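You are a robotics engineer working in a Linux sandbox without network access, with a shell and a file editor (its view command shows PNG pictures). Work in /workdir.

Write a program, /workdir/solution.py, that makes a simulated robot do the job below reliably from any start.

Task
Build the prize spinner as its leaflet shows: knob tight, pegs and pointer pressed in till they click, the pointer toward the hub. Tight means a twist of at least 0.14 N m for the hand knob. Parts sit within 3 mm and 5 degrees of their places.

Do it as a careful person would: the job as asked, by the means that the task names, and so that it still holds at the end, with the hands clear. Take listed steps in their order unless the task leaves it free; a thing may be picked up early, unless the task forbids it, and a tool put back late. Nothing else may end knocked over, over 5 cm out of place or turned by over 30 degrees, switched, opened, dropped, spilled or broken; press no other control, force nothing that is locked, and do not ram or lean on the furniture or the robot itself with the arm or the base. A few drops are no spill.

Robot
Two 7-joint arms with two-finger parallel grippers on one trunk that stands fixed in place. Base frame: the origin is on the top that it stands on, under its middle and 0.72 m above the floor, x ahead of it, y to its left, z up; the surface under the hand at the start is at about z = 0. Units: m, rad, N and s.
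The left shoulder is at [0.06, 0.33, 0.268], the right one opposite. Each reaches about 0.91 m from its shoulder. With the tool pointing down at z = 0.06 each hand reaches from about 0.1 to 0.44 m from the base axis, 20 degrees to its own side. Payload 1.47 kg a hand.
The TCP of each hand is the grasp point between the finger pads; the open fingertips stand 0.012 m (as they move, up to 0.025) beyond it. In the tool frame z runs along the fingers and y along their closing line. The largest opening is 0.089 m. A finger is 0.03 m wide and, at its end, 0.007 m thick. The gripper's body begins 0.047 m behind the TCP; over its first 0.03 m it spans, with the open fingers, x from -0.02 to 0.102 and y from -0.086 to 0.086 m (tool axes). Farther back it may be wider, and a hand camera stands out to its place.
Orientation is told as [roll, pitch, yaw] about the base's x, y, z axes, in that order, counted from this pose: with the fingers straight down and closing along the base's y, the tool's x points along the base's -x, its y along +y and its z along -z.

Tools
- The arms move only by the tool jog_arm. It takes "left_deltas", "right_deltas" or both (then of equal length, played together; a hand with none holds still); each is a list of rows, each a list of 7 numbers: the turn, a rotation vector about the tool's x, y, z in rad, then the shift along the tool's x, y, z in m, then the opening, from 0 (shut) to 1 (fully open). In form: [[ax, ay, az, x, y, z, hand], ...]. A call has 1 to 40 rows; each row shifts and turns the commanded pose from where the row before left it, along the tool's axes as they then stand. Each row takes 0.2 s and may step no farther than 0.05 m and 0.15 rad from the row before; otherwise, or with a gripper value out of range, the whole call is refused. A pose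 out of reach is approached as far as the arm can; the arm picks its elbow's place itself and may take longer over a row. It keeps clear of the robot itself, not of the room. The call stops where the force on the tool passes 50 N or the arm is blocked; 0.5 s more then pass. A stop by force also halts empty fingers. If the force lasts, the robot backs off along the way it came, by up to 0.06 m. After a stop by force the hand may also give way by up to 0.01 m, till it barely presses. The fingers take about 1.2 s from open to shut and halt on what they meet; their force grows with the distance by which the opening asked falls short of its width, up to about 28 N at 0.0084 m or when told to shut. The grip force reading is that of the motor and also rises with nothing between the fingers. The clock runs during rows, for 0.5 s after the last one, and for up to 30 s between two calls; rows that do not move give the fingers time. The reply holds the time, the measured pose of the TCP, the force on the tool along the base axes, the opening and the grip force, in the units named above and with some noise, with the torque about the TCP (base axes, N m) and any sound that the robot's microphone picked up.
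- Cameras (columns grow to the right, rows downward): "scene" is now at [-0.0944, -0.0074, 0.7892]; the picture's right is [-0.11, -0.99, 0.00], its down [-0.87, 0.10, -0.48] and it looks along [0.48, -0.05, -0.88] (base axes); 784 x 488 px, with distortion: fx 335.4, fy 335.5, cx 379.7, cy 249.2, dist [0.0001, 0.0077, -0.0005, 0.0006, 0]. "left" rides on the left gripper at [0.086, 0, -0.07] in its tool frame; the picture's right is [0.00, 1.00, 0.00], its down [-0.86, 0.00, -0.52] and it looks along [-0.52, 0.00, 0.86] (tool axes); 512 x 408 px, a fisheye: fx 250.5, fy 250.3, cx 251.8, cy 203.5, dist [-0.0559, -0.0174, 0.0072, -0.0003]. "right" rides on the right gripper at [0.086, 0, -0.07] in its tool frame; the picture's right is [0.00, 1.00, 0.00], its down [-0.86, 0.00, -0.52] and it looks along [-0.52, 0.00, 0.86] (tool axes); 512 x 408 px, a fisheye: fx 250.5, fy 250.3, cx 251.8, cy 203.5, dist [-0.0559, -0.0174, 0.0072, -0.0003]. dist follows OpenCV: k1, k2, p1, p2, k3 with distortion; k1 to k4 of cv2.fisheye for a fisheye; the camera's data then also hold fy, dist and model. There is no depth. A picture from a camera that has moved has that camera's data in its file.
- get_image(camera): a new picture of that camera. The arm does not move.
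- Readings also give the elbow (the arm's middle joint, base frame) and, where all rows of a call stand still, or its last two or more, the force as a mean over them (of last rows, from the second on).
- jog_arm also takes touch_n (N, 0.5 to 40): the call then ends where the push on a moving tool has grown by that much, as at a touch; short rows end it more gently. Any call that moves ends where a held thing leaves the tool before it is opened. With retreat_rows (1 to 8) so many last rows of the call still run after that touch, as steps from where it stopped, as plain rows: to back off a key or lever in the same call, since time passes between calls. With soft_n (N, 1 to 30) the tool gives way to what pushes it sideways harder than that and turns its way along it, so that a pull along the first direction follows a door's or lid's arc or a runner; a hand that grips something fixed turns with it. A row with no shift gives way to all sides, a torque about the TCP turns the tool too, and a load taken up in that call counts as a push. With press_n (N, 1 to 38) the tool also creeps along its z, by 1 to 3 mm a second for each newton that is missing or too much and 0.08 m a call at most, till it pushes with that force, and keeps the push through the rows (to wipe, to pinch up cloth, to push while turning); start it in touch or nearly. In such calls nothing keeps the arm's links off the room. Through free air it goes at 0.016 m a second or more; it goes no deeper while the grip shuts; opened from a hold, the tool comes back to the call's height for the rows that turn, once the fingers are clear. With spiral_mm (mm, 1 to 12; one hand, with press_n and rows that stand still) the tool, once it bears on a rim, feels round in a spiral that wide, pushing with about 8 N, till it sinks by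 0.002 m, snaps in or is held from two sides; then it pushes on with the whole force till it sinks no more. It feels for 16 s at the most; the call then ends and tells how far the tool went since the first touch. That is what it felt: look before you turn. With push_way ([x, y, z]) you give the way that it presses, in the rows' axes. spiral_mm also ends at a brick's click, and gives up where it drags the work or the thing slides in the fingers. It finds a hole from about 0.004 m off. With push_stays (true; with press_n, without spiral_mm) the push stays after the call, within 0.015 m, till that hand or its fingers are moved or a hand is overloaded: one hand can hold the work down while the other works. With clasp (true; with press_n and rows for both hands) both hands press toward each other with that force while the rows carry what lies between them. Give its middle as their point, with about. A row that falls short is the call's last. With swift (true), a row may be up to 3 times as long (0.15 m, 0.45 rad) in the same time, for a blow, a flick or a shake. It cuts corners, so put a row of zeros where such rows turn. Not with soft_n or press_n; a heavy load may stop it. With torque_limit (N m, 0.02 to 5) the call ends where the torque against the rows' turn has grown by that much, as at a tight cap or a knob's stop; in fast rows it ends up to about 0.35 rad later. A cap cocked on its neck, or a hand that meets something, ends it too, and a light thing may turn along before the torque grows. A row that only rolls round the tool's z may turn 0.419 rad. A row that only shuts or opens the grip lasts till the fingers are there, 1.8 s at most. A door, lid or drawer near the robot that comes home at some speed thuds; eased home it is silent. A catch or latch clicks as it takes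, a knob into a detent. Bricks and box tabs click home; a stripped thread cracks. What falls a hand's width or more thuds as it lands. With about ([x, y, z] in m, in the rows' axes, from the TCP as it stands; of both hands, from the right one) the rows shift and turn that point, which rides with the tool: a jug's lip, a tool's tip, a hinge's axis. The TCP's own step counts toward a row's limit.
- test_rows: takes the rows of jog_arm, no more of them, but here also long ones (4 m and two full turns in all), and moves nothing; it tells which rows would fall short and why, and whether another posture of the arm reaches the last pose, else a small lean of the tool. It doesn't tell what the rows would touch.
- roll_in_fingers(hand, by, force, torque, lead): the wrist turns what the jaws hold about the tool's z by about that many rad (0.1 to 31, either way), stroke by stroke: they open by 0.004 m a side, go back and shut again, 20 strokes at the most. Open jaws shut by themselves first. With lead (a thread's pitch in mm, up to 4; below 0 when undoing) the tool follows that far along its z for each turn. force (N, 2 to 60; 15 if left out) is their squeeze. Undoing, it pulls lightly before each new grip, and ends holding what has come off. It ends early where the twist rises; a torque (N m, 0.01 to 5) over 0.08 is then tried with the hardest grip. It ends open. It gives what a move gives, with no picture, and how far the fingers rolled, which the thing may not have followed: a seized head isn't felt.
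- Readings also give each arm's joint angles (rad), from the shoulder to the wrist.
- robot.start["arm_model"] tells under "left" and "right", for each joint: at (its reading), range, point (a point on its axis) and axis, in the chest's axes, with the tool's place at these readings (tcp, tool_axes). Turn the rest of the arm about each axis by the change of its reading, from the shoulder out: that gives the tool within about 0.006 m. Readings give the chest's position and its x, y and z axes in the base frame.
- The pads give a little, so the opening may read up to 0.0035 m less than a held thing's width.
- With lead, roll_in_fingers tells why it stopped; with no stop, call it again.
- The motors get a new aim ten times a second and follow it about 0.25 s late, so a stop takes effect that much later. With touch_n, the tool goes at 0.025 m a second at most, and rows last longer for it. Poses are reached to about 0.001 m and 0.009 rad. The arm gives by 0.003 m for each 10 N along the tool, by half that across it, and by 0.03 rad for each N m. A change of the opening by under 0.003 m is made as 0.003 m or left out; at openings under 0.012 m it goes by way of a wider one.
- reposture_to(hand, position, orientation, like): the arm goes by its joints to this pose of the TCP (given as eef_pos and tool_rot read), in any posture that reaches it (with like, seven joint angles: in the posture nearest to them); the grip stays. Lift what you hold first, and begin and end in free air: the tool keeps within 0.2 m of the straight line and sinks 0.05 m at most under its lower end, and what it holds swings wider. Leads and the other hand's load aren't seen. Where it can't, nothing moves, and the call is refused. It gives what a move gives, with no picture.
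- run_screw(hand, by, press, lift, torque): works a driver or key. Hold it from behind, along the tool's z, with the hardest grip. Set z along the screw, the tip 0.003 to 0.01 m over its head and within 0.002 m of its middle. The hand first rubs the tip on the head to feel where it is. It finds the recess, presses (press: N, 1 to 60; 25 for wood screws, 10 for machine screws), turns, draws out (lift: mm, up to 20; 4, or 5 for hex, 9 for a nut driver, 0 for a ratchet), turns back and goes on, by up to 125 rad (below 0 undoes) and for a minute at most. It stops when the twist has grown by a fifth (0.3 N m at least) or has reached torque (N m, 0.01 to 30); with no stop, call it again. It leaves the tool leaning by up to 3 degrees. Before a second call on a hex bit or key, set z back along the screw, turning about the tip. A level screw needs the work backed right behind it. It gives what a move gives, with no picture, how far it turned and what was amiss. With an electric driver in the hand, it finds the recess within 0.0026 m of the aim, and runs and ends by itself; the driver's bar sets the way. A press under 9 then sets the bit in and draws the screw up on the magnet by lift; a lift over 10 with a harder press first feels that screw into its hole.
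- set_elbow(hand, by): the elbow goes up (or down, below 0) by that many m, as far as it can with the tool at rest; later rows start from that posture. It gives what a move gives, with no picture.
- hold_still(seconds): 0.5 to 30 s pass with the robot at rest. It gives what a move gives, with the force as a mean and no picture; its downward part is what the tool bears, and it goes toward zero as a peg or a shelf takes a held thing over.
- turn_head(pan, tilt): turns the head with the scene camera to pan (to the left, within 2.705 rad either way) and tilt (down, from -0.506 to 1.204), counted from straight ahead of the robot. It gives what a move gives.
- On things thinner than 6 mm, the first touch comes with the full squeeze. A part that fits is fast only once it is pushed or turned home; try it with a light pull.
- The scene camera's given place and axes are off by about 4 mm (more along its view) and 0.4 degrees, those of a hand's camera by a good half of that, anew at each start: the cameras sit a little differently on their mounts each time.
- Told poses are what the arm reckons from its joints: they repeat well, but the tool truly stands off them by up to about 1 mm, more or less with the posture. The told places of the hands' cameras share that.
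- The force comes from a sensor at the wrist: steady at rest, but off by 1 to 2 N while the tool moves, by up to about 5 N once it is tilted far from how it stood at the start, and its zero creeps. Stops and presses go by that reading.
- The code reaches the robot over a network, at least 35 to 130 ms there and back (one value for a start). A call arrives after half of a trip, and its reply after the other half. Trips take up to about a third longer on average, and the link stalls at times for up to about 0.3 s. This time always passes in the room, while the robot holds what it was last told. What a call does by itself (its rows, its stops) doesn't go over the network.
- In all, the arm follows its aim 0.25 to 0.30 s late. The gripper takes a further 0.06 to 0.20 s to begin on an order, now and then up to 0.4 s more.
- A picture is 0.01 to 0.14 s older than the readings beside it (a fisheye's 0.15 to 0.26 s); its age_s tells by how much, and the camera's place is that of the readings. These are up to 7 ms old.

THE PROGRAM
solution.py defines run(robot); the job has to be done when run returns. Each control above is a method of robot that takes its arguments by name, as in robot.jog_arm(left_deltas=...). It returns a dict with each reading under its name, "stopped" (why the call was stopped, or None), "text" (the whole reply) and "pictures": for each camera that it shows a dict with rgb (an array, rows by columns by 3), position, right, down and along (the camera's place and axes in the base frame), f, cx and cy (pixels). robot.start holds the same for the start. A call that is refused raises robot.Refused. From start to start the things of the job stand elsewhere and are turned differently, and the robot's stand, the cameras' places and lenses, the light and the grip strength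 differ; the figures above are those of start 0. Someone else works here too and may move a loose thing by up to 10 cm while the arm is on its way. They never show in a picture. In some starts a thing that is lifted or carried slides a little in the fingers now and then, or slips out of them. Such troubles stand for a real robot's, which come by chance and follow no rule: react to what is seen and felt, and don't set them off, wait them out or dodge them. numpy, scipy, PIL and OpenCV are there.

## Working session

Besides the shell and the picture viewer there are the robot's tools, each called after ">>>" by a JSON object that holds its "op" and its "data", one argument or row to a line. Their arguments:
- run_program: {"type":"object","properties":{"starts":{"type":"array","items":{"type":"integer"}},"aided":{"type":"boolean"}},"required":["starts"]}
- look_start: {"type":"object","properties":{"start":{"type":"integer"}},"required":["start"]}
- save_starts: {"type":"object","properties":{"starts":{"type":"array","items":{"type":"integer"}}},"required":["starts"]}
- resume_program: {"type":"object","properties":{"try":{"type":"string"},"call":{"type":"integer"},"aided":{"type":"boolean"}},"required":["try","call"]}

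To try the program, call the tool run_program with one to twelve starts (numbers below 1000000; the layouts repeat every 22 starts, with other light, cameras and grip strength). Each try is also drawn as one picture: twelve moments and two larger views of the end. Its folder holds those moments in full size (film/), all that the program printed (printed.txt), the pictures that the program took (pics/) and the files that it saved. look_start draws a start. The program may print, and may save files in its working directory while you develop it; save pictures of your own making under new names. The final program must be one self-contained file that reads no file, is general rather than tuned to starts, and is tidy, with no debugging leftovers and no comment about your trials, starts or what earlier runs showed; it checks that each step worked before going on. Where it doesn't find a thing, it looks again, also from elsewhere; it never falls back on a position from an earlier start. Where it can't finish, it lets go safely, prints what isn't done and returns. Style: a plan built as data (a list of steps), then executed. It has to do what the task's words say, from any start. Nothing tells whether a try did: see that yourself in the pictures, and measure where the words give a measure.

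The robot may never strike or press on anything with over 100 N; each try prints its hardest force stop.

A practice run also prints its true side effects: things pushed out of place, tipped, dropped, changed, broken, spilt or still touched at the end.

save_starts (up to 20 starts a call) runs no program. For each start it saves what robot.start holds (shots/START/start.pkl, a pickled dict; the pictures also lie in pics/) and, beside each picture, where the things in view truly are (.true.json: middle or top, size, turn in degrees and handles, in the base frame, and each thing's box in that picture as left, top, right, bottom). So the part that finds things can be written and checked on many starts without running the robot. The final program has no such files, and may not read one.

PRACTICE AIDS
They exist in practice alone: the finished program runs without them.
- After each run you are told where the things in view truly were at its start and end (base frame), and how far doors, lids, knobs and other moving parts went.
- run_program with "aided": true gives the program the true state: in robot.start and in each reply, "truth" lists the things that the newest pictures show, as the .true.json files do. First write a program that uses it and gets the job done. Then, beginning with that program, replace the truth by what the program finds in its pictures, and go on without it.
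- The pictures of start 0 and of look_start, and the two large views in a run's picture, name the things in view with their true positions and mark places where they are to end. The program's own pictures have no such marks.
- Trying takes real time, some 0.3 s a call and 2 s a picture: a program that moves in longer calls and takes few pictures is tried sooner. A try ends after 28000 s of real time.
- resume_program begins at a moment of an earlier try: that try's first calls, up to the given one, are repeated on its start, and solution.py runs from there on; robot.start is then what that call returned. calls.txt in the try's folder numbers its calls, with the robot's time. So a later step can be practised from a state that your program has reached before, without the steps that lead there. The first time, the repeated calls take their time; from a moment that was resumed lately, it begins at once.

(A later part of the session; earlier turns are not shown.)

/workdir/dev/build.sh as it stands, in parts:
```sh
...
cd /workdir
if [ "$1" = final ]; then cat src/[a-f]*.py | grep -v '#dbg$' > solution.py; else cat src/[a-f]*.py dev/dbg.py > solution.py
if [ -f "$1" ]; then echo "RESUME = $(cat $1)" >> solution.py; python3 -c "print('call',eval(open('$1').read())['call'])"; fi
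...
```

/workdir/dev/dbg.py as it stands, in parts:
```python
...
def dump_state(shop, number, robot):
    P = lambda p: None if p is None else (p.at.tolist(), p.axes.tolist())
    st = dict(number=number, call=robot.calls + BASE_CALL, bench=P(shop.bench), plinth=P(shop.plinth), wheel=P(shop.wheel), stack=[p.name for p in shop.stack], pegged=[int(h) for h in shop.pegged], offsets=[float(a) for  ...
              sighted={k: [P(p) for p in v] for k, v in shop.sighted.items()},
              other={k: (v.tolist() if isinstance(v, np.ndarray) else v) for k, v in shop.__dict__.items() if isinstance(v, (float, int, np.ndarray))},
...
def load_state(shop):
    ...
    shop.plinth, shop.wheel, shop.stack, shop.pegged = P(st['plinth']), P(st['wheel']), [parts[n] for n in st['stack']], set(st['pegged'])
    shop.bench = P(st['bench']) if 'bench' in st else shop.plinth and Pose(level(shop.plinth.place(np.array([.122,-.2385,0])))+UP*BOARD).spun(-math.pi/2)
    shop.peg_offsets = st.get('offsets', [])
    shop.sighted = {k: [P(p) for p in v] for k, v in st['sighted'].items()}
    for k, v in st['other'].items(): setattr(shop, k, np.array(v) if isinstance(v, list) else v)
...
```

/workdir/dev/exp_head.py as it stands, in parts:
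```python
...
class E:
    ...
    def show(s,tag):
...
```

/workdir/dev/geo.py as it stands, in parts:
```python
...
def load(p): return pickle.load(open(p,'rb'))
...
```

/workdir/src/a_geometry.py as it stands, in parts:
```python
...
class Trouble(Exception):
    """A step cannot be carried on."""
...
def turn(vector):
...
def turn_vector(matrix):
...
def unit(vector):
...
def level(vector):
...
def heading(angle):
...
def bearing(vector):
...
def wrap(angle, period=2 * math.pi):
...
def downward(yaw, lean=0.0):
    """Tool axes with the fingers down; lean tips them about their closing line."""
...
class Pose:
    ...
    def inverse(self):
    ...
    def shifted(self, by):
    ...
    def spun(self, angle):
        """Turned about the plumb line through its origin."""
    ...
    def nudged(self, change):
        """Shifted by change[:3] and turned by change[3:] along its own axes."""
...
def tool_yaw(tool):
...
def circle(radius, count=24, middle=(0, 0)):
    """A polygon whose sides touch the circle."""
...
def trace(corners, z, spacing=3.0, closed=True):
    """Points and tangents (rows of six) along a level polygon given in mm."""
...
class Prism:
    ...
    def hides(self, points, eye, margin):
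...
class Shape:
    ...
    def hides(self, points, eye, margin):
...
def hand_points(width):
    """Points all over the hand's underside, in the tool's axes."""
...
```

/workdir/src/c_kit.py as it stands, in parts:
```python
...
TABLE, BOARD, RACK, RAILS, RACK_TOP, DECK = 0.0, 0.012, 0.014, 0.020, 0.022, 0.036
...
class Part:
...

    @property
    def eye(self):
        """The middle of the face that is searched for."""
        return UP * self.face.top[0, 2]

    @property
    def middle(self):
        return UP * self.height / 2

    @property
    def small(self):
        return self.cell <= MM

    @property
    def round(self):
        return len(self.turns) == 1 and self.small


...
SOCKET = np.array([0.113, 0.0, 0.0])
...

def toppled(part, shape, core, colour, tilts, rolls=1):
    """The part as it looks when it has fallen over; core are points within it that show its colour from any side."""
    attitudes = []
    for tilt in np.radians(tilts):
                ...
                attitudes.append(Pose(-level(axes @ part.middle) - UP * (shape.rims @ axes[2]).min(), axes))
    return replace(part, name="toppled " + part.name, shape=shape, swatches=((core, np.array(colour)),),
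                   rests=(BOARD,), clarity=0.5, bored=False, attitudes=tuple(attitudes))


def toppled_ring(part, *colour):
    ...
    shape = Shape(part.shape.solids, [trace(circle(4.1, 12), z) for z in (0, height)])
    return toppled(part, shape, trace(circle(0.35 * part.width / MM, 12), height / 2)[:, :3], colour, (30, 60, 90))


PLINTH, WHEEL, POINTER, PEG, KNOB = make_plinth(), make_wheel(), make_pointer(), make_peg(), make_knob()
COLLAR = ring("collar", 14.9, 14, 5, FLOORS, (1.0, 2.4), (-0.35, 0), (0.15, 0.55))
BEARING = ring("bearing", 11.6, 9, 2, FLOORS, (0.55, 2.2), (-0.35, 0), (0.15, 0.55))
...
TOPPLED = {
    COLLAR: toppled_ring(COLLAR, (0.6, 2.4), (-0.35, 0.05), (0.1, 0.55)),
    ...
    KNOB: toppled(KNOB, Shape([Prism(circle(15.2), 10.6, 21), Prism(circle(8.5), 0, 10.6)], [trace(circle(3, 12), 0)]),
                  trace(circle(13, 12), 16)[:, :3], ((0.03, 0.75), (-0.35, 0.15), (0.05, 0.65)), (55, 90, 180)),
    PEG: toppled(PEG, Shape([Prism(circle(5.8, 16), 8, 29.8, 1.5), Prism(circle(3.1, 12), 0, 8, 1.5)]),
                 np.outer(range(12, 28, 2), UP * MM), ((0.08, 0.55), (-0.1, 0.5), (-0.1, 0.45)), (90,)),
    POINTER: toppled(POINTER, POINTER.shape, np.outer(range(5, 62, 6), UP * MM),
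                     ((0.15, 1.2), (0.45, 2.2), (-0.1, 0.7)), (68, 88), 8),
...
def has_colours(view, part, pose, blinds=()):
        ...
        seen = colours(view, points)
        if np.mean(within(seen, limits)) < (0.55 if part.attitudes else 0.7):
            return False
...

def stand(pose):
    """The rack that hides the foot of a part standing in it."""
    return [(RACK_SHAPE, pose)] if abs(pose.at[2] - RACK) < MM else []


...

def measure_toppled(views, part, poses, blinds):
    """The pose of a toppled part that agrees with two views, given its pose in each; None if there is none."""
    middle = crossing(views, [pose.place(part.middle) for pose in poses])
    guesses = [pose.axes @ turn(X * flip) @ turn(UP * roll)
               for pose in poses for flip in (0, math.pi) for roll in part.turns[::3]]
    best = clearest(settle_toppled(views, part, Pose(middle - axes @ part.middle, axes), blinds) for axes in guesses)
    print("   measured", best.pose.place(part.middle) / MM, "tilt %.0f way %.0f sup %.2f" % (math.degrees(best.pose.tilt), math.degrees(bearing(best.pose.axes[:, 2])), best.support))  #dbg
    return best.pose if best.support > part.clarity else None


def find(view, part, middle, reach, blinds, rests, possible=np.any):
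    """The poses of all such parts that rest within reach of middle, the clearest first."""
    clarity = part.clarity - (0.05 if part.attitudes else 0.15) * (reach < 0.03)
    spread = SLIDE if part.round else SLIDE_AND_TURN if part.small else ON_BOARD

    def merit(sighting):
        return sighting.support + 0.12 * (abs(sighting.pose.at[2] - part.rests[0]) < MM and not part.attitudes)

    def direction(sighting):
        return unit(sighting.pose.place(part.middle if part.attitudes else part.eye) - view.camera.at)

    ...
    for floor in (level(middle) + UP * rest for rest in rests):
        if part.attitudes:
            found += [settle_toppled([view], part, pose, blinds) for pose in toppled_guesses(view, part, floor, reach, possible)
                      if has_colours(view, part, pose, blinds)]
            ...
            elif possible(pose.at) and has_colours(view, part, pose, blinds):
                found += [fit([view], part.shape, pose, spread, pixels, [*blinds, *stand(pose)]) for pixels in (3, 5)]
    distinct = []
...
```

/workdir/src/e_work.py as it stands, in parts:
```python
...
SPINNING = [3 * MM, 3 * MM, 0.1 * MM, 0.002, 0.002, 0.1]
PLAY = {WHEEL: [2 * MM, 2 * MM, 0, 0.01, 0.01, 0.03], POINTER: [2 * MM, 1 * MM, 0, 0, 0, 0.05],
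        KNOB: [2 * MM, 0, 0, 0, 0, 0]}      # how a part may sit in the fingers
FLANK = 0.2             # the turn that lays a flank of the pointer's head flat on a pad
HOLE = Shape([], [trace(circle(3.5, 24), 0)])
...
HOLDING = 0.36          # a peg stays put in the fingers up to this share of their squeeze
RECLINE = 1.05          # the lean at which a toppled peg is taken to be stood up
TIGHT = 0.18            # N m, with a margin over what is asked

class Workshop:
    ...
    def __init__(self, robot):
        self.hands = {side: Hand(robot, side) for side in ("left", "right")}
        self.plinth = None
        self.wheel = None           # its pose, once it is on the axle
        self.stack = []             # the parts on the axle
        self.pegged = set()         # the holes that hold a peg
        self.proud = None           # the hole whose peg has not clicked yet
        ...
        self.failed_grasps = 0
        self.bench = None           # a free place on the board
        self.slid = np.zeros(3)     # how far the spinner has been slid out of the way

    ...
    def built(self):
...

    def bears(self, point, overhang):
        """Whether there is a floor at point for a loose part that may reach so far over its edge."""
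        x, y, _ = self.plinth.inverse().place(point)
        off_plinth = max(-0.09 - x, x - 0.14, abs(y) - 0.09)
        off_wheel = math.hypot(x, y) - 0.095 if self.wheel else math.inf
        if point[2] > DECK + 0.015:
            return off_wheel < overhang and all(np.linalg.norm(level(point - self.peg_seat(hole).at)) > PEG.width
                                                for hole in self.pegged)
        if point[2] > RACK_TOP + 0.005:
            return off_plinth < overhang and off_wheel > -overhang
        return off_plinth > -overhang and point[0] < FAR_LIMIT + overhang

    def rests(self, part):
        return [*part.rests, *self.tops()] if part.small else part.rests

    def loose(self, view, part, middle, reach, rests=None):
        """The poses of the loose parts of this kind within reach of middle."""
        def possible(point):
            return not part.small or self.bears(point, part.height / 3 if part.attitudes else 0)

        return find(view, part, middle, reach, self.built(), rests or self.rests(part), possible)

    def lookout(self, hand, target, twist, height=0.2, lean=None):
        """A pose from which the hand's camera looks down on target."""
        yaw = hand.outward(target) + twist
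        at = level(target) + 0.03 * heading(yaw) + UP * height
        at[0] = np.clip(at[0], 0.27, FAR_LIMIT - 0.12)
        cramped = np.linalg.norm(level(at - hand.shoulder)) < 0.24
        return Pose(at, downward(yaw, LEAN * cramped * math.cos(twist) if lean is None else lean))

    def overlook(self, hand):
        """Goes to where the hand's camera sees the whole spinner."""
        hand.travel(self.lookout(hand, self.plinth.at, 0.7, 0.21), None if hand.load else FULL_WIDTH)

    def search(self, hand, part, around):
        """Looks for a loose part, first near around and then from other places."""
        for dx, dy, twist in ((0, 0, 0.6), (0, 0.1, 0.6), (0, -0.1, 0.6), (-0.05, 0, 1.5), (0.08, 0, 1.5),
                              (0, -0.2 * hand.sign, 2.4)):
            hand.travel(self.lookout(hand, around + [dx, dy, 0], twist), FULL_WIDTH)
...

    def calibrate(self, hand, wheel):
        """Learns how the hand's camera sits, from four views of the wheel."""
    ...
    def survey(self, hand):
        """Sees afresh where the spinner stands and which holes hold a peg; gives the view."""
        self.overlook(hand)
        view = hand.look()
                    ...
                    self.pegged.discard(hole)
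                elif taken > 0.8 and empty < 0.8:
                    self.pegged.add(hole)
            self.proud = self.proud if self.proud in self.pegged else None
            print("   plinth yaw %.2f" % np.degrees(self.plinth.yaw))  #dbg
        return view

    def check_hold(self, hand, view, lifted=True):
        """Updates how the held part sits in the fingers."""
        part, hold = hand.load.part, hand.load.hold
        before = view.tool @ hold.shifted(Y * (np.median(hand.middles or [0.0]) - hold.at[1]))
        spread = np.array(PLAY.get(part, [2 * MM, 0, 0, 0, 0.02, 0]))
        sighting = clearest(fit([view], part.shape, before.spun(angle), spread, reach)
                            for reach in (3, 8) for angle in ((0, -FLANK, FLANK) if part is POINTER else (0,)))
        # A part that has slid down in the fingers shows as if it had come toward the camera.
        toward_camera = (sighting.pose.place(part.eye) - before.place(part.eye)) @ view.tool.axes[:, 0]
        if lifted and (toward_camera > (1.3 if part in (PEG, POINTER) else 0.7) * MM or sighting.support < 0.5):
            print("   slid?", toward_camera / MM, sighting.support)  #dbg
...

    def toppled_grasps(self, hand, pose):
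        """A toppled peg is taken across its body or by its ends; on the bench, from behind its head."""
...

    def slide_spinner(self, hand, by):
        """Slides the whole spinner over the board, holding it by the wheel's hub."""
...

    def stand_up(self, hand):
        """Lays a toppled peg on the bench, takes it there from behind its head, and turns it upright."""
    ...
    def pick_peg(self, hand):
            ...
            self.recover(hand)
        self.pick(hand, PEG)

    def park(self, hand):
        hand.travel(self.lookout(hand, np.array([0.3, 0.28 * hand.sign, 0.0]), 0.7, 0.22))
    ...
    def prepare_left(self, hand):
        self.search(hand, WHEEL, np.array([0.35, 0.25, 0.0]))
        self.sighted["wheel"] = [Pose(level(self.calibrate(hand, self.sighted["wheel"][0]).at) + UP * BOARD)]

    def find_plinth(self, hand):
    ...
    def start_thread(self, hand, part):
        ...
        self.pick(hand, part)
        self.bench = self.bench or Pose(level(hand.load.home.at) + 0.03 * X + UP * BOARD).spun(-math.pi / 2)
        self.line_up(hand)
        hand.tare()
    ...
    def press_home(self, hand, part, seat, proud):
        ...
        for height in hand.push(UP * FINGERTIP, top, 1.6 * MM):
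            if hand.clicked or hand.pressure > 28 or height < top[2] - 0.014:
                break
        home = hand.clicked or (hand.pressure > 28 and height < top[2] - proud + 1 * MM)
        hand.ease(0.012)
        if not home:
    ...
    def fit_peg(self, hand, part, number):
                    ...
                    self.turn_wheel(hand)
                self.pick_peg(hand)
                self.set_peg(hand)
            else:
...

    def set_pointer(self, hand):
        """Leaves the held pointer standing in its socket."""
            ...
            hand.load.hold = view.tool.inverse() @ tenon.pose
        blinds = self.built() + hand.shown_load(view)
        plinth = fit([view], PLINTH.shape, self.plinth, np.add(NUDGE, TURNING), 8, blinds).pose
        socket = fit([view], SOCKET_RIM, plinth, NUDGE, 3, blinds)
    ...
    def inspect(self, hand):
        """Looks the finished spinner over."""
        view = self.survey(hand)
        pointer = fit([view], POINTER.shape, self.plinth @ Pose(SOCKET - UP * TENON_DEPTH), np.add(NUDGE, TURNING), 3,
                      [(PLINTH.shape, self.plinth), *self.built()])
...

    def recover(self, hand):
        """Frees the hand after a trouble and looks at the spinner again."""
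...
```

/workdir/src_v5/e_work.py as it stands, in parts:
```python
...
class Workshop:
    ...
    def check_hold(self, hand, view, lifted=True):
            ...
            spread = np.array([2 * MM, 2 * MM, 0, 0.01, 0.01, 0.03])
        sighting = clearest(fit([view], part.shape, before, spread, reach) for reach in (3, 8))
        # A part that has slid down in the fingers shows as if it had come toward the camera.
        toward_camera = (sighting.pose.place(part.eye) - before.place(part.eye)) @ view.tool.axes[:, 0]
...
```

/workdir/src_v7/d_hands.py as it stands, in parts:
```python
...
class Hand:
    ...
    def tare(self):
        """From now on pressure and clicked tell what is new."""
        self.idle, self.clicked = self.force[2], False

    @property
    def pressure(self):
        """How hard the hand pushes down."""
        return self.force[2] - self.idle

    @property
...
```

```bash
cd /workdir && python3 - <<'E'
import json,glob,numpy as np
f=sorted(glob.glob('shots/*/pics/*scene*.true.json'))
print(len(f))
d=json.load(open(f[0]))
for t in (d if isinstance(d,list) else d.get('things',d)): print({k:v for k,v in t.items() if k in('name','centre','size','yaw','top')})
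import collections
R=collections.defaultdict(list)
for g in f:
    d=json.load(open(g)); d=d if isinstance(d,list) else d.get('things',d)
    pl=[t for t in d if 'plinth' in t['name'] or 'base' in t['name']]
    if not pl: continue
    p=pl[0]; a=np.radians(p['yaw']); M=np.array([[np.cos(a),np.sin(a)],[-np.sin(a),np.cos(a)]])
    for t in d:
        if 'peg' in t['name'] and 'rack' not in t['name']: continue
        R[t['name']].append(np.r_[M@(np.array(t['centre'][:2])-p['centre'][:2]), t['centre'][:2]])
for k,v in R.items():
    v=np.array(v)*1000; print(k,len(v),v.min(0).round(),v.max(0).round())
E
```

```text
100
{'name': 'spinner plinth', 'centre': [0.304, -0.084, 0.055], 'size': [0.18, 0.23, 0.086], 'yaw': -91.0}
{'name': 'axle collar', 'centre': [0.233, 0.322, 0.019], 'size': [0.03, 0.03, 0.014], 'yaw': -91.0}
{'name': 'thrust bearing', 'centre': [0.232, 0.247, 0.017], 'size': [0.024, 0.024, 0.009], 'yaw': -91.0}
{'name': 'thick washer', 'centre': [0.366, -0.402, 0.022], 'size': [0.026, 0.026, 0.004], 'yaw': -91.0}
{'name': 'painted wheel', 'centre': [0.405, 0.268, 0.026], 'size': [0.19, 0.19, 0.027], 'yaw': -91.0}
{'name': 'wheel peg', 'centre': [0.222, -0.228, 0.029], 'size': [0.012, 0.012, 0.03], 'yaw': -1.0}
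{'name': 'wheel peg', 'centre': [0.222, -0.286, 0.029], 'size': [0.012, 0.012, 0.03], 'yaw': -1.0}
{'name': 'wheel peg', 'centre': [0.221, -0.344, 0.029], 'size': [0.012, 0.012, 0.03], 'yaw': -1.0}
{'name': 'wheel peg', 'centre': [0.221, -0.402, 0.029], 'size': [0.012, 0.012, 0.03], 'yaw': -1.0}
{'name': 'wheel peg', 'centre': [0.282, -0.228, 0.029], 'size': [0.012, 0.012, 0.03], 'yaw': -1.0}
{'name': 'wheel peg', 'centre': [0.282, -0.286, 0.029], 'size': [0.012, 0.012, 0.03], 'yaw': -1.0}
{'name': 'wheel peg', 'centre': [0.281, -0.344, 0.029], 'size': [0.012, 0.012, 0.03], 'yaw': -1.0}
{'name': 'wheel peg', 'centre': [0.281, -0.402, 0.029], 'size': [0.012, 0.012, 0.03], 'yaw': -1.0}
{'name': 'hand knob', 'centre': [0.367, -0.324, 0.023], 'size': [0.032, 0.032, 0.021], 'yaw': -1.0}
{'name': 'wheel pointer', 'centre': [0.366, -0.244, 0.046], 'size': [0.022, 0.037, 0.064], 'yaw': -91.0}
{'name': 'spinner board', 'centre': [0.344, -0.034, 0.013], 'size': [0.8, 0.32, 0.026], 'yaw': -91.0}
spinner plinth 100 [  0.   0. 294. -94.] [  0.   0. 323. -72.]
axle collar 100 [-406.  -78.  210.  310.] [-404.  -73.  250.  334.]
thrust bearing 100 [-331.  -78.  213.  235.] [-329.  -73.  249.  259.]
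thick washer 100 [ 317.   64.  353. -412.] [ 319.   68.  390. -388.]
painted wheel 100 [-354.   95.  385.  259.] [-352.  100.  422.  283.]
hand knob 100 [ 239.   64.  355. -334.] [ 241.   67.  388. -310.]
wheel pointer 100 [ 159.   63.  355. -254.] [ 161.   65.  387. -231.]
spinner board 80 [-51.  39. 335. -44.] [-49.  41. 364. -22.]
leaflet 20 [-264.  309.  625. -342.] [274. 341. 632. 170.]
```

```bash
cd /workdir && python3 - <<'E'
import re
p='src/c_kit.py'; s=open(p).read()
def rep(a,b,cnt=1):
    global s
    assert s.count(a)>=1,(a,s.count(a))
    if cnt==1: assert s.count(a)==1,(a,s.count(a))
    s=s.replace(a,b)
rep('''    @property
    def round(self):
        return len(self.turns) == 1 and self.small
''','''    @property
    def round(self):
        return len(self.turns) == 1 and self.small

    @property
    def fallen(self):
        return bool(self.attitudes)

    @property
    def flat(self):
        return self.height < self.width / 2

    def resting(self, point, axes):
        """Its pose with these axes on the floor at point, which the place for the fingers lies over."""
        return Pose(point - level(axes[:, 2]) * self.grip_height - UP * (self.shape.rims @ axes[2]).min(), axes)
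''')
rep('''def toppled(part, shape, core, colour, tilts, rolls=1):
    """The part as it looks when it has fallen over; core are points within it that show its colour from any side."""
''','''def toppled(part, shape, waist, core, colour, tilts, rolls=1):
    """The part as it looks when it has fallen over.

    It is gripped at the height waist along its axis; core are points within it that show its colour from any side.
    """
''')
rep('''swatches=((core, np.array(colour)),),
                   rests=(BOARD,), clarity=0.5, bored=False,''','''swatches=((core, np.array(colour)),),
                   rests=(BOARD,), clarity=0.5, grip_height=waist * MM, bored=False,''')
rep('''    return toppled(part, shape, trace(circle(0.35 * part.width / MM, 12), height / 2)[:, :3], colour, (30, 60, 90))''',
'''    core = trace(circle(0.35 * part.width / MM, 12), height / 2)[:, :3]
    return toppled(part, shape, height / 2, core, colour, (30, 60, 90))''')
rep('''                  trace(circle(13, 12), 16)[:, :3], (''','''                  15, trace(circle(13, 12), 16)[:, :3], (''')
rep('''                 np.outer(range(12, 28, 2), UP * MM), (''','''                 19, np.outer(range(12, 28, 2), UP * MM), (''')
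rep('''POINTER.shape, np.outer(range(5, 62, 6)''','''POINTER.shape, 52.5, np.outer(range(5, 62, 6)''')
rep('(0.55 if part.attitudes else 0.7)','(0.55 if part.fallen else 0.7)')
rep('(0.05 if part.attitudes else 0.15)','(0.05 if part.fallen else 0.15)')
rep('< MM and not part.attitudes)','< MM and not part.fallen)')
rep('part.middle if part.attitudes else part.eye','part.middle if part.fallen else part.eye')
rep('        if part.attitudes:\n            found +=','        if part.fallen:\n            found +=')
a=s.index('def measure_toppled'); b=s.index('def find(')
s=s[:a]+'''def measure_toppled(views, part, poses, blinds):
    """The pose of a toppled part that agrees with two views, given its pose in each; None if there is none."""
    middle = crossing(views, [pose.place(part.middle) for pose in poses])
    flips = (0, math.pi) if part.height > part.width else (0,)
    guesses = [pose.axes @ turn(X * flip) @ turn(UP * roll) for pose in poses for flip in flips for roll in part.turns[::3]]
    best = clearest(settle_toppled(views, part, Pose(middle - axes @ part.middle, axes), blinds) for axes in guesses)
    print("   measured", best.pose.place(part.middle) / MM, "tilt %.0f way %.0f sup %.2f" % (math.degrees(best.pose.tilt), math.degrees(bearing(best.pose.axes[:, 2])), best.support))  #dbg
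    if best.support < part.clarity:
        return None
    if not part.round:
        return best.pose
    tilt = min((pose.tilt for pose in part.attitudes), key=lambda tilt: abs(tilt - best.pose.tilt))
    axes = turn(UP * bearing(best.pose.axes[:, 2])) @ turn(Y * tilt)
    return Pose(best.pose.place(part.middle) - axes @ part.middle, axes)


'''+s[b:]
open(p,'w').write(s)

p='src/d_hands.py'; s=open(p).read()
rep('''        """From now on pressure and clicked tell what is new."""
        self.idle, self.clicked = self.force[2], False
''','''        """From now on pressure, drag and clicked tell what is new."""
        self.idle, self.clicked = self.force, False
''')
rep('''        return self.force[2] - self.idle
''','''        return self.force[2] - self.idle[2]

    @property
    def drag(self):
        """How hard it is pushed sideways."""
        return np.linalg.norm(level(self.force - self.idle))
''')
open(p,'w').write(s)

p='src/e_work.py'; s=open(p).read()
rep('''RECLINE = 1.05          # the lean at which a toppled peg is taken to be stood up
''','''RECLINE, BOW = 1.05, 0.55   # how far a hand that rights a toppled part may lean from its camera and toward it
BOARD_MIDDLE, BOARD_HALVES = np.array([0.065, 0.05, BOARD - DECK]), (0.16, 0.4)     # in the plinth's axes
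BENCHES = {"left": Pose(np.array([0.035, 0.125, 0])).spun(math.pi / 2),     # free places in the board's axes,
           "right": Pose(np.array([0.06, -0.335, 0])).spun(-math.pi / 2)}   # turned toward their hand's side
''')
rep('''        self.plinth = None
        self.wheel = None  ''','''        self.board = None
        self.plinth = None
        self.wheel = None  ''')
rep('''        self.bench = None           # a free place on the board
''','')
a=s.index('    def bears('); b=s.index('    def lookout(')
s=s[:a]+'''    def bears(self, point, overhang):
        """Whether there is a floor at point for a loose part that may reach so far over its edge."""
        x, y, _ = self.plinth.inverse().place(point)
        off_plinth = max(-0.09 - x, x - 0.14, abs(y) - 0.09)
        off_wheel = math.hypot(x, y) - 0.095 if self.wheel else math.inf
        if point[2] > DECK + 0.015:
            return off_wheel < overhang
        if point[2] > RACK_TOP + 0.005:
            return off_plinth < overhang and off_wheel > -overhang
        if point[2] < BOARD / 2 and (abs(self.board.inverse().place(point)[:2]) < BOARD_HALVES).all():
            return False
        return off_plinth > -overhang and point[0] < FAR_LIMIT + overhang

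    def rests(self, part):
        return [*part.rests, *self.tops()] if part.small else part.rests

    def loose(self, view, part, middle, reach, rests=None):
        """The poses of the loose parts of this kind within reach of middle."""
        eye = view.camera.at
        seated = np.reshape([self.peg_seat(hole).place(PEG.middle) - eye for hole in self.pegged], (-1, 3))

        def possible(point):
            in_line = np.linalg.norm(np.cross(seated, unit(point + UP * 0.01 - eye)), axis=1) < 0.7 * PEG.width
            return not part.small or (self.bears(point, part.fallen * part.height / 3) and not in_line.any())

        return find(view, part, middle, reach, self.built(), rests or self.rests(part), possible)

    def spot(self, view, part, middle, reach, wary):
        """Pairs of a kind and a pose for such loose parts; toppled ones are looked for when wary, or if none stands."""
        standing = self.loose(view, part, middle, reach)
        fallen = []
        if part in TOPPLED and (wary or not standing):
            fallen = [pose for pose in self.loose(view, TOPPLED[part], middle, reach)
                      if all(np.linalg.norm(pose.place(part.middle) - other.place(part.middle)) > 0.02 for other in standing)]
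        found = [(part, pose) for pose in standing] + [(TOPPLED[part], pose) for pose in fallen[:3]]
        return sorted(found, key=lambda pair: is_racked(*pair) and part is PEG)

'''+s[b:]
a=s.index('    def search('); b=s.index('    def calibrate(')
s=s[:a]+'''    def views(self, hand, around):
        """Yields a view of around, and then views of all the hand's side of the board."""
        for twist in (0.6, 2.4):
            for target in (around, *(np.array([0.33, y * hand.sign, 0.0]) for y in (0.37, 0.2, 0.03))):
                hand.travel(self.lookout(hand, target, twist), FULL_WIDTH)
                yield hand.look()

    def locate(self, hand, part, around):
        for view in self.views(hand, around):
            for pose in self.loose(view, part, view.camera.at, 0.22):
                return pose
        raise Trouble(f"the {part.name} is nowhere to be seen")

    def places(self, hand, part):
        """Yields where a loose part seems to be: the places noted earlier, then those that new views show."""
        noted, lost = self.sighted.setdefault(part, []), hand.lost_at is not None
        hand.lost_at = hand.lost_at if lost else np.array([0.32, 0.28 * hand.sign, 0.0])
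        while noted:
            yield noted.pop(0)
        for number, view in enumerate(self.views(hand, hand.lost_at)):
            # A peg that was lost is sought before another is taken from the rack.
            noted += [pose.at + level(pose.axes @ part.middle) for kind, pose in self.spot(view, part, view.camera.at, 0.22, lost)
                      if not (lost and number < 3 and part is PEG and is_racked(kind, pose))]
            while noted:
                yield noted.pop(0)

'''+s[b:]
a=s.index('    def toppled_grasps('); b=s.index('    def slide_spinner(')
s=s[:a]+'''    def toppled_grasps(self, hand, part, pose):
        """The tool's poses and openings that bring the fingertips level with a toppled part's waist, the handiest first."""
        waist, way, bench = pose.place(UP * part.grip_height), bearing(pose.axes[:, 2]), self.bench(hand)
        way = bench.yaw if pose.tilt > 3 else way
        across = heading(way + math.pi / 2)
        reach = (pose.place(part.shape.rims) - waist) @ across
        waist, span = waist + across * (reach.min() + reach.max()) / 2, np.ptp(reach)
        if np.linalg.norm(level(waist - bench.at)) < 0.03 and abs(wrap(way - bench.yaw)) < 0.35 and not part.flat:
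            yield Pose(waist, downward(way, RECLINE)) @ Pose(np.array([FINGER_WIDTH / 2, 0, -FINGERTIP])), span + 0.016
        choices = [(waist, yaw, aside, span + (0.01 if aside else 0.016))
                   for yaw in (way + math.pi, way) for aside in (0, 0.009, -0.009)]
        if part is TOPPLED[PEG]:
            choices += [(pose.place(UP * PEG_LENGTH / 2), way + quarter, aside, PEG_LENGTH + 0.02)
                        for quarter in (math.pi / 2, -math.pi / 2) for aside in (0.011, -0.011)]
        for point, yaw, aside, opening in choices:
            if abs(wrap(yaw - hand.outward(point))) > 0.5:
                yield Pose(point + UP * FINGERTIP + aside * heading(yaw), downward(yaw)), opening

    def choose_grasp(self, hand, part, pose, obstacles):
        """The handiest grasp that the hand comes down to freely, if any; after a failed grasp, the next one."""
        def is_free(tool, opening):
            points = tool.place(hand_points(opening))
            return (points @ [1, 0, -0.25]).max() < FAR_LIMIT and not any(
                shape.hides(place.inverse().place(points), place.inverse().place(pose.at + UP * 10), 2 * MM).any()
                for shape, place in obstacles)

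        grasps = (self.toppled_grasps if part.fallen else self.grasps)(hand, part, pose)
        free = [grasp for grasp in grasps if is_free(*grasp)]
        print("   grasp: %d free" % len(free), self.failed_grasps)  #dbg
        return free[self.failed_grasps % len(free)] if free else None

    def hover(self, hand, part, pose, neighbours):
        """Goes over the part with a grasp that is free, and gives that; else it tries to make room."""
        choice = self.choose_grasp(hand, part, pose, [(PLINTH.shape, self.plinth), *self.built(), *neighbours])
        if choice:
            grasp, opening = choice
            jut = pose.place(part.shape.rims)[:, 2].max() - pose.place(UP * part.grip_height)[2]
            hand.travel(grasp.shifted(UP * (jut + 0.02)), opening)
            return grasp
        beside = self.wheel and self.plinth.inverse().place(pose.at)[1] < -0.09
        if beside and not self.slid.any() and self.choose_grasp(hand, part, pose, neighbours):
            self.slide_spinner(hand, 0.06 * self.plinth.axes[:, 1])
        return None

    def measure(self, far, near, part, pose):
        """The pose of a part as two views show it, given its pose in the far one; None if they disagree."""
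        second = self.loose(near, part, pose.at + level(pose.axes @ part.middle), 0.02)
        if part.fallen:
            return measure_toppled([far, near], part, [pose, (second or [pose])[0]], self.built())
        if second and part.small:
            foot = crossing([far, near], [pose.place(part.eye), second[0].place(part.eye)]) - part.eye
            print("   foot", foot / MM)  #dbg
            misses = abs(np.array(self.rests(part)) + self.height_error - foot[2])
            misses[0] -= 2 * MM
            second = self.loose(near, part, foot, 0.008, [self.rests(part)[misses.argmin()]]) if misses.min() < 6 * MM else []
        return Pose(second[0].at).spun(second[0].yaw) if second else None

    def approach(self, hand, part, place):
        """Measures a sighted part from two sides, and stops over it; gives its kind, its pose and the grasp, if it is there."""
        hand.travel(self.lookout(hand, place, 1.5, 0.18), part.width + 0.026)
        far = hand.look()
        for kind in [part, TOPPLED[part]][::-1 if self.failed_grasps % 3 == 2 else 1] if part.small else [part]:
            for pose in self.loose(far, kind, place, 0.025)[:1]:
                middle = pose.place(kind.middle)
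                neighbours = [(other.shape, there) for other in (PEG, POINTER, KNOB, COLLAR, BEARING)
                              for there in self.loose(far, other, middle, 0.07)
                              if np.linalg.norm(level(there.at - middle)) > 0.01 + kind.fallen * kind.height / 3]
                pose = self.hover(hand, kind, pose, neighbours) and self.measure(far, hand.look(), kind, pose)
                grasp = pose and self.hover(hand, kind, pose, neighbours)
                if grasp:
                    on_board = not kind.fallen and pose.at[2] < self.tops()[0] - MM
                    return kind, pose.shifted(UP * self.height_error * on_board), grasp
        return None

    def reach_down(self, hand, part, grasp):
        """Goes down to the grasp, and around a toppled part as much deeper as it can; tells whether it got there."""
        if not part.fallen:
            return hand.feel_to(grasp, 6) or hand.tool.at[2] < grasp.at[2] + 1.5 * MM
        if not hand.feel_to(grasp.shifted(UP * -9 * MM), 3):
            hand.ease(1 * MM)
        return hand.tool.at[2] < grasp.at[2]

    def take(self, hand, part, pose, grasp):
        """Grips the part and lifts it; tells whether the hand has it."""
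        opening = hand.opening
        if self.reach_down(hand, part, grasp):
            hand.tare()
            hand.grip(0.0)
            print("  gripped", hand.width, (hand.tool.at - grasp.at) / MM)  #dbg
            least, most = (0.6 * part.width, opening - 2 * MM) if part.fallen else (part.width - 4 * MM, part.width + 2.5 * MM)
            if least < hand.width < most:
                view = hand.look()
                pose = pose.spun(wrap(tool_yaw(view.tool) - pose.yaw) * (part.round and not part.fallen))
                hold = view.tool.inverse() @ pose
                hand.load, hand.lost_at = Load(part, hold.shifted(-Y * hold.place(part.middle)[1]), pose), None
                print("   centred by", hold.at[1] / MM)  #dbg
                if not part.fallen and part not in (PEG, POINTER):
                    self.check_hold(hand, view, lifted=False)
                # What seems to lie about, or to stand on the wheel, may be something fixed.
                if (part.fallen or pose.at[2] > self.tops()[0] + 0.01) and hand.tug(5 * MM):
                    hand.release()
                    self.survey(hand)
        if not hand.load:
            hand.grip(opening)
        hand.rise()
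        return bool(hand.load)

    def fetch(self, hand, part):
        """Takes up a loose part as it stands or lies."""
        for place in self.places(hand, part):
            try:
                found = self.approach(hand, part, place)
            except Trouble:
                self.failed_grasps += 1
                raise
            if found and self.take(hand, *found):
                self.failed_grasps = 0
                return
            self.failed_grasps += bool(found)
        raise Trouble(f"no {part.name} could be found and picked up")

    def bench(self, hand):
        return self.board @ BENCHES[hand.side]

    def lay_out(self, hand):
        """Sets a toppled part on the bench: upright if the wrist can right it, else so that a next grasp can."""
        part, hold, bench = hand.load.part, hand.load.hold, self.bench(hand)
        lean = np.clip(math.atan2(hold.axes[0, 2], -hold.axes[2, 2]), -BOW, RECLINE)
        home = part.resting(bench.at, downward(bench.yaw + math.pi * (lean < 0), lean) @ hold.axes)
        reclined = hand.tool.tilt < math.pi - RECLINE / 2
        if home.tilt > (1.1 if part.flat else 0.05) and not reclined:
            axes = turn(UP * (bench.yaw - bearing(hand.carried.axes[:, 2]))) @ hand.carried.axes
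            within_reach = 0.6 < hand.twist(hand.holding_at(Pose(bench.at, axes))) < 5.6
            home = part.resting(bench.at, axes if within_reach else turn(UP * math.pi) @ axes)
        print("   lay out: lean %.2f tilt %.2f" % (lean, home.tilt), reclined)  #dbg
        hand.load.home = home
        self.put_back(hand)

    def pick(self, hand, part):
        """Takes up a loose part, unless the hand holds it already.  One that has toppled is stood up first."""
        for _ in range(7):
            if not hand.load:
                self.fetch(hand, part)
            if hand.load.part is part:
                return
            self.lay_out(hand)
            hand.lost_at = self.bench(hand).at
            self.sighted[part] = [hand.lost_at]
        raise Trouble(f"the {part.name} does not stay upright")

    def put_back(self, hand):
        """Sets down what the hand holds at its home, and clears the hand away."""
        if hand.load:
            part, home = hand.load.part, hand.load.home
            hand.travel(hand.holding_at(home.shifted(UP * 0.02)))
            if is_racked(part, home.shifted(UP * -self.height_error)):
                hand.tap_in(home.shifted(UP * (RACK_TOP - RACK)), 3 * MM)
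            depth = (6 if part.fallen else 2) * MM
            hand.feel_to(hand.aim.shifted(UP * (home.at[2] - hand.carried.at[2] - depth)), 2.5)
            print("   put back", (hand.carried.at - home.at) / MM, hand.stopped)  #dbg
            hand.release(0.006)
        hand.rise()

'''+s[b:]
a=s.index('    def stand_up('); b=s.index('    def park(')
s=s[:a]+s[b:]
rep('''        self.search(hand, WHEEL, np.array([0.35, 0.25, 0.0]))
        self.sighted["wheel"] = [Pose(level(self.calibrate(hand, self.sighted["wheel"][0]).at) + UP * BOARD)]
''','''        wheel = self.locate(hand, WHEEL, np.array([0.35, 0.25, 0.0]))
        self.sighted[WHEEL] = [self.calibrate(hand, wheel).at]
''')
rep('''        self.plinth = None
        self.search(hand, PLINTH, np.array([0.31, -0.04, 0.0]))
        self.plinth = self.sighted["plinth"][0]
''','''        self.plinth = self.locate(hand, PLINTH, np.array([0.31, -0.04, 0.0]))
        self.board = Pose(self.plinth.place(BOARD_MIDDLE)).spun(self.plinth.yaw)
''')
rep('''        self.bench = self.bench or Pose(level(hand.load.home.at) + 0.03 * X + UP * BOARD).spun(-math.pi / 2)
''','')
rep('''                self.pick_peg(hand)
''','''                self.pick(hand, PEG)
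''')
open(p,'w').write(s)

p='src/c_kit.py'; s=open(p).read()
rep('''def stand(pose):
    """The rack that hides the foot of a part standing in it."""
    return [(RACK_SHAPE, pose)] if abs(pose.at[2] - RACK) < MM else []
''','''def is_racked(part, pose):
    """Whether the part stands in a hole of its rack."""
    return part.rests[0] == RACK and abs(pose.at[2] - RACK) < MM
''')
rep('''                found += [fit([view], part.shape, pose, spread, pixels, [*blinds, *stand(pose)]) for pixels in (3, 5)]''',
'''                rack = [(RACK_SHAPE, pose)] * is_racked(part, pose)
                found += [fit([view], part.shape, pose, spread, pixels, [*blinds, *rack]) for pixels in (3, 5)]''')
open(p,'w').write(s)
E
grep -n "\.idle" src/*.py
```

```text
src/d_hands.py:52:        self.idle, self.clicked = self.force, False
src/d_hands.py:57:        return self.force[2] - self.idle[2]
src/d_hands.py:62:        return np.linalg.norm(level(self.force - self.idle))
```

```bash
cd /workdir && python3 - <<'E'
p='src/e_work.py'; s=open(p).read()
def rep(a,b,cnt=1):
    global s
    assert s.count(a)==1,(a,s.count(a))
    s=s.replace(a,b)
rep('''        for kind in [part, TOPPLED[part]][::-1 if self.failed_grasps % 3 == 2 else 1] if part.small else [part]:
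''','''        kinds = [part, TOPPLED[part]] if part in TOPPLED else [part]
        for kind in reversed(kinds) if self.failed_grasps % 3 == 2 else kinds:
''')
rep('''PLAY = {WHEEL: [2 * MM, 2 * MM, 0, 0.01, 0.01, 0.03], POINTER: [2 * MM, 1 * MM, 0, 0, 0, 0.05],
        KNOB: [2 * MM, 0, 0, 0, 0, 0]}      # how a part may sit in the fingers
''','''PLAY = {WHEEL: [2 * MM, 2 * MM, 0, 0.01, 0.01, 0.03], KNOB: [2 * MM, 0, 0, 0, 0, 0],     # how a part may sit in the fingers
        POINTER: [3 * MM, 1 * MM, 0.3 * MM, 0.01, 0.04, 0.05]}
''')
rep('''        sighting = clearest(fit([view], part.shape, before.spun(angle), spread, reach)
                            for reach in (3, 8) for angle in ((0, -FLANK, FLANK) if part is POINTER else (0,)))
''','''        sighting = clearest(fit([view], part.shape, before, spread, reach) for reach in (3, 8))
''')
rep('(1.3 if part in (PEG, POINTER) else 0.7)','(1.3 if part is PEG else 0.7)')
a=s.index('    def set_pointer('); b=s.index('        blinds = self.built() + hand.shown_load(view)\n        plinth = fit')
s=s[:a]+'''    def gauge_pointer(self, hand):
        """Learns how far the held pointer reaches down, by a touch on the deck beside its socket."""
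        beside = Pose(SOCKET - 0.02 * Y)
        hand.travel(hand.holding_at(self.plinth @ beside.shifted(UP * 0.075)))
        self.follow(hand, hand.look())
        hand.travel(hand.holding_at(self.plinth @ beside.shifted(UP * 0.075)))
        hand.move(hand.aim.shifted(UP * -0.06), 0.02)
        if hand.feel_to(hand.aim.shifted(UP * -0.025), 2.5):
            raise Trouble("the pointer did not meet the deck")
        print("  gauge", (hand.carried.at[2] - self.plinth.at[2]) / MM)  #dbg
        hand.load.hold = hand.tool.inverse() @ hand.carried.shifted(UP * (self.plinth.at[2] - hand.carried.at[2]))
        hand.ease(0.012)

    def check_pointer_hold(self, hand, view):
        """Updates how the pointer is turned and tipped in the fingers, and where its tenon is."""
        head = view.tool @ hand.load.hold @ Pose(POINTER.eye)
        guesses = [head.spun(angle).nudged(np.r_[0, 0, 0, Y * pitch]) @ Pose(-POINTER.eye)
                   for angle in (0, -FLANK, FLANK) for pitch in (0, -0.08, 0.08)]
        whole = clearest(fit([view], POINTER.shape, guess, PLAY[POINTER], reach) for guess in guesses for reach in (3, 8))
        tenon = fit([view], TENON, whole.pose, NUDGE, 3)
        change = (view.tool @ hand.load.hold).inverse() @ whole.pose  #dbg
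        print("   hold pointer", change.at / MM, np.degrees(turn_vector(change.axes)), "sup %.2f" % whole.support, "tenon", (tenon.pose.at - whole.pose.at) / MM, "%.2f" % tenon.support)  #dbg
        if whole.support < 0.4:
            raise Trouble("the pointer does not sit right in the fingers")
        hand.load.hold = view.tool.inverse() @ (tenon if tenon.support > 0.5 else whole).pose

    def set_pointer(self, hand):
        """Leaves the held pointer standing in its socket."""
        self.gauge_pointer(hand)
        hand.move(hand.holding_at(self.plinth @ Pose(SOCKET + UP * 0.025)), 0.02)
        view = hand.look()
        self.check_pointer_hold(hand, view)
'''+s[b:]
rep('''            if hand.clicked or hand.pressure > 28 or height < top[2] - 0.014:
''','''            if hand.clicked or hand.pressure > 28 or hand.drag > 7 or height < top[2] - 0.014:
''')
rep('''        home = hand.clicked or (hand.pressure > 28 and height < top[2] - proud + 1 * MM)
''','''        home = hand.clicked or (hand.pressure > 28 and hand.drag < 7 and height < top[2] - proud + 1 * MM)
''')
rep('''        """Sees afresh where the spinner stands and which holes hold a peg; gives the view."""
''','''        """Sees afresh where the spinner stands, which holes hold a peg, and whether the pointer stands in its socket."""
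''')
rep('''                elif taken > 0.8 and empty < 0.8:
                    self.pegged.add(hole)
''','''                elif taken > 0.8 and empty < 0.8 and hole not in self.pegged:
                    self.pegged.add(hole)
                    self.proud = hole
''')
rep('''            print("   plinth yaw %.2f" % np.degrees(self.plinth.yaw))  #dbg
        return view
''','''            print("   plinth yaw %.2f" % np.degrees(self.plinth.yaw))  #dbg
        if self.pointer:
            seat = self.plinth @ Pose(SOCKET - UP * TENON_DEPTH)
            sighting = fit([view], POINTER.shape, seat, np.add(NUDGE, TURNING), 3, [(PLINTH.shape, self.plinth), *self.built()])
            print("  pointer", (sighting.pose.at - self.pointer.at) / MM, sighting.support, sighting.count)  #dbg
            self.pointer, hand.lost_at = (sighting.pose, None) if sighting.support > 0.5 else (None, seat.at)
''')
a=s.index('        view = self.survey(hand)\n        pointer = fit'); b=s.index('    def recover(')
s=s[:a]+'''        self.survey(hand)
        if self.empty_holes() or not self.pointer:
            raise Trouble("a peg or the pointer is not to be seen in its place")

'''+s[b:]
open(p,'w').write(s)

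p='dev/dbg.py'; s=open(p).read()
rep("bench=P(shop.bench)","board=P(shop.board)")
rep("sighted={k: [P(p) for p in v] for k, v in shop.sighted.items()}","sighted={k.name: [p.tolist() for p in v] for k, v in shop.sighted.items()}")
rep("    shop.bench = P(st['bench']) if 'bench' in st else shop.plinth and Pose(level(shop.plinth.place(np.array([.122,-.2385,0])))+UP*BOARD).spun(-math.pi/2)\n",
    "    shop.board = P(st['board']) if 'board' in st else shop.plinth and Pose(shop.plinth.place(BOARD_MIDDLE)).spun(shop.plinth.yaw)\n")
rep("    shop.sighted = {k: [P(p) for p in v] for k, v in st['sighted'].items()}","    shop.sighted = {q: [np.array(p if len(p) == 3 else p[0]) for p in st['sighted'].get(q.name, [])] for q in (WHEEL, PEG)}")
open(p,'w').write(s)
E
grep -h "^  pointer" runs/05[02]_*/printed.txt | cut -c1-80; python3 -c "print(eval(open('runs/052_start27/state25.txt').read())['call'])"; sh dev/build.sh runs/052_start27/state25.txt
```

```text
  pointer [-0.4273  0.811   0.    ] 0.9372115731239319 102
  pointer [-0.3621  0.4613  0.    ] 0.9215274453163147 92
  pointer [-0.4762  0.7406  0.    ] 0.9461502432823181 92
  pointer [ 0.2257 -0.0653  0.    ] 0.9084512591362 92
  pointer [-0.537   1.4874  0.    ] 0.9224653244018555 93
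  pointer [0.6753 0.8142 0.    ] 0.935585081577301 93
  pointer [-0.6151  0.2246  0.    ] 0.9183868169784546 92
  pointer [-0.4133  0.1607  0.    ] 0.8982818722724915 92
  pointer [0.1771 0.7935 0.    ] 0.9805825352668762 103
  pointer [-5.2866 -0.8419  0.    ] 0.955162525177002 93
  pointer [-1.3451  0.5024  0.    ] 0.9232548475265503 93
  pointer [0.0896 0.5509 0.    ] 0.9239130616188049 92
  pointer [-0.0492 -0.2314  0.    ] 0.9012870788574219 92
  pointer [-0.4508  0.2042  0.    ] 0.9125336408615112 93
  pointer [-0.1631  0.0269  0.    ] 0.9527423977851868 103
  pointer [-0.3611  0.4132  0.    ] 0.9611650705337524 103
  pointer [-0.7414  0.5416  0.    ] 0.9520565867424011 103
  pointer [-0.474  0.504  0.   ] 0.9421382546424866 94
  pointer [0.0691 0.7508 0.    ] 0.9462365508079529 93
  pointer [-0.3371 -0.0615  0.    ] 0.9231039881706238 92
479
call 479
1896 solution.py
```

>>> {"op": "resume_program", "data": {
  "try": "052_start27",
  "call": 479
}}

```text
start 27: the program ran to its end; ended at 864 s after 2 calls; force stops 0; side effects: none; picture: runs/056_start27/film.png
truly, at the start (base frame, m): spinner plinth middle [0.302, -0.073, 0.055], turned -88.0 degrees; axle collar middle [0.21, 0.328, 0.019], turned -88.0 degrees; thrust bearing middle [0.213, 0.253, 0.017], turned -88.0 degrees; thick washer middle [0.38, -0.388, 0.022], turned -88.0 degrees; painted wheel middle [0.385, 0.283, 0.026], turned -88.0 degrees; wheel peg middle [0.228, -0.222, 0.029], turned 2.0 degrees; wheel peg middle [0.231, -0.28, 0.029], turned 2.0 degrees; wheel peg middle [0.233, -0.338, 0.029], turned 2.0 degrees; wheel peg middle [0.236, -0.396, 0.029], turned 2.0 degrees; wheel peg middle [0.288, -0.219, 0.029], turned 2.0 degrees; wheel peg middle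 [0.291, -0.277, 0.029], turned 2.0 degrees; wheel peg middle [0.293, -0.335, 0.029], turned 2.0 degrees; wheel peg middle [0.296, -0.393, 0.029], turned 2.0 degrees; hand knob middle [0.377, -0.31, 0.023], turned 2.0 degrees; wheel pointer middle [0.372, -0.231, 0.046], turned -88.0 degrees; spinner board middle [0.34, -0.022, 0.013], turned -88.0 degrees
truly, at the end (base frame, m): spinner plinth middle [0.302, -0.074, 0.055], turned -87.0 degrees; axle collar middle [0.277, -0.075, 0.043], turned -103.0 degrees; thrust bearing middle [0.277, -0.075, 0.054], turned -61.0 degrees; thick washer middle [0.277, -0.075, 0.088], turned -157.0 degrees; painted wheel middle [0.277, -0.075, 0.072], turned -89.0 degrees; wheel peg middle [0.202, -0.045, 0.075], turned -91.0 degrees; wheel peg middle [0.248, -0.149, 0.075], turned 24.0 degrees; wheel peg middle [0.203, -0.107, 0.076], turned -4.0 degrees; wheel peg middle [0.352, -0.104, 0.075], turned 147.0 degrees; wheel peg middle [0.351, -0.042, 0.075], turned 147.0 degrees; wheel peg middle [0.245, -0.001, 0.075], turned -109.0 degrees; wheel peg middle [0.309, -0.148, 0.075], turned 83.0 degrees; wheel peg middle [0.307, 0.001, 0.076], turned -126.0 degrees; hand knob middle [0.277, -0.075, 0.102], turned 98.0 degrees; wheel pointer middle [0.372, -0.231, 0.046], turned -88.0 degrees; spinner board middle [0.34, -0.022, 0.013], turned -88.0 degrees
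```

```bash
cd /workdir && grep -v '^$' runs/056_start27/printed.txt | tail -20 | cut -c1-200
```

```text
  File "solution.py", line 1749, in fit_pointer
    self.pick(hand, part)
    ~~~~~~~~~^^^^^^^^^^^^
  File "solution.py", line 1336, in pick
    self.fetch(hand, part)
    ~~~~~~~~~~^^^^^^^^^^^^
  File "solution.py", line 1303, in fetch
    for place in self.places(hand, part):
                 ~~~~~~~~~~~^^^^^^^^^^^^
  File "solution.py", line 1086, in places
    noted += [pose.at + level(pose.axes @ part.middle) for kind, pose in self.spot(view, part, view.camera.at, 0.22, lost)
                                                                         ~~~~~~~~~^^^^^^^^^^^^^^^^^^^^^^^^^^^^^^^^^^^^^^^^
  File "solution.py", line 1045, in spot
    standing = self.loose(view, part, middle, reach)
  File "solution.py", line 1041, in loose
    return find(view, part, middle, reach, self.built(), rests or self.rests(part), possible)
  File "solution.py", line 695, in find
    rack = [(RACK_SHAPE, pose)] * is_racked(part, pose)
           ~~~~~~~~~~~~~~~~~~~~~^~~~~~~~~~~~~~~~~~~~~~~
TypeError: can't multiply sequence by non-int of type 'numpy.bool'
```

```bash
cd /workdir && python3 - <<'E'
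p='src/c_kit.py'; s=open(p).read()
s=s.replace("rack = [(RACK_SHAPE, pose)] * is_racked(part, pose)","rack = [(RACK_SHAPE, pose)] if is_racked(part, pose) else []")
open(p,'w').write(s)
E
sh dev/build.sh runs/052_start27/state25.txt
```

```text
call 479
1896 solution.py
```

>>> {"op": "resume_program", "data": {
  "try": "052_start27",
  "call": 479
}}

```text
start 27: the program ran to its end; ended at 933 s after 53 calls; force stops 0; side effects: none; picture: runs/057_start27/film.png
truly, at the start (base frame, m): spinner plinth middle [0.302, -0.073, 0.055], turned -88.0 degrees; axle collar middle [0.21, 0.328, 0.019], turned -88.0 degrees; thrust bearing middle [0.213, 0.253, 0.017], turned -88.0 degrees; thick washer middle [0.38, -0.388, 0.022], turned -88.0 degrees; painted wheel middle [0.385, 0.283, 0.026], turned -88.0 degrees; wheel peg middle [0.228, -0.222, 0.029], turned 2.0 degrees; wheel peg middle [0.231, -0.28, 0.029], turned 2.0 degrees; wheel peg middle [0.233, -0.338, 0.029], turned 2.0 degrees; wheel peg middle [0.236, -0.396, 0.029], turned 2.0 degrees; wheel peg middle [0.288, -0.219, 0.029], turned 2.0 degrees; wheel peg middle [0.291, -0.277, 0.029], turned 2.0 degrees; wheel peg middle [0.293, -0.335, 0.029], turned 2.0 degrees; wheel peg middle [0.296, -0.393, 0.029], turned 2.0 degrees; hand knob middle [0.377, -0.31, 0.023], turned 2.0 degrees; wheel pointer middle [0.372, -0.231, 0.046], turned -88.0 degrees; spinner board middle [0.34, -0.022, 0.013], turned -88.0 degrees
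truly, at the end (base frame, m): spinner plinth middle [0.302, -0.074, 0.055], turned -87.0 degrees; thick washer middle [0.277, -0.075, 0.088], turned -157.0 degrees; painted wheel middle [0.277, -0.075, 0.072], turned -89.0 degrees; wheel peg middle [0.203, -0.045, 0.075], turned -91.0 degrees; wheel peg middle [0.248, -0.149, 0.075], turned 24.0 degrees; wheel peg middle [0.204, -0.107, 0.076], turned -4.0 degrees; wheel peg middle [0.352, -0.104, 0.075], turned 147.0 degrees; wheel peg middle [0.351, -0.042, 0.075], turned 147.0 degrees; wheel peg middle [0.245, -0.001, 0.075], turned -109.0 degrees; wheel peg middle [0.309, -0.148, 0.075], turned 83.0 degrees; wheel peg middle [0.307, 0.001, 0.076], turned -126.0 degrees; hand knob middle [0.277, -0.075, 0.102], turned 98.0 degrees; wheel pointer middle [0.384, -0.07, 0.056], turned -88.0 degrees; spinner board middle [0.34, -0.022, 0.013], turned -88.0 degrees; leaflet middle [0.632, 0.22, 0.133], turned -90.0 degrees; leaflet middle [0.632, -0.22, 0.133], turned -90.0 degrees
```

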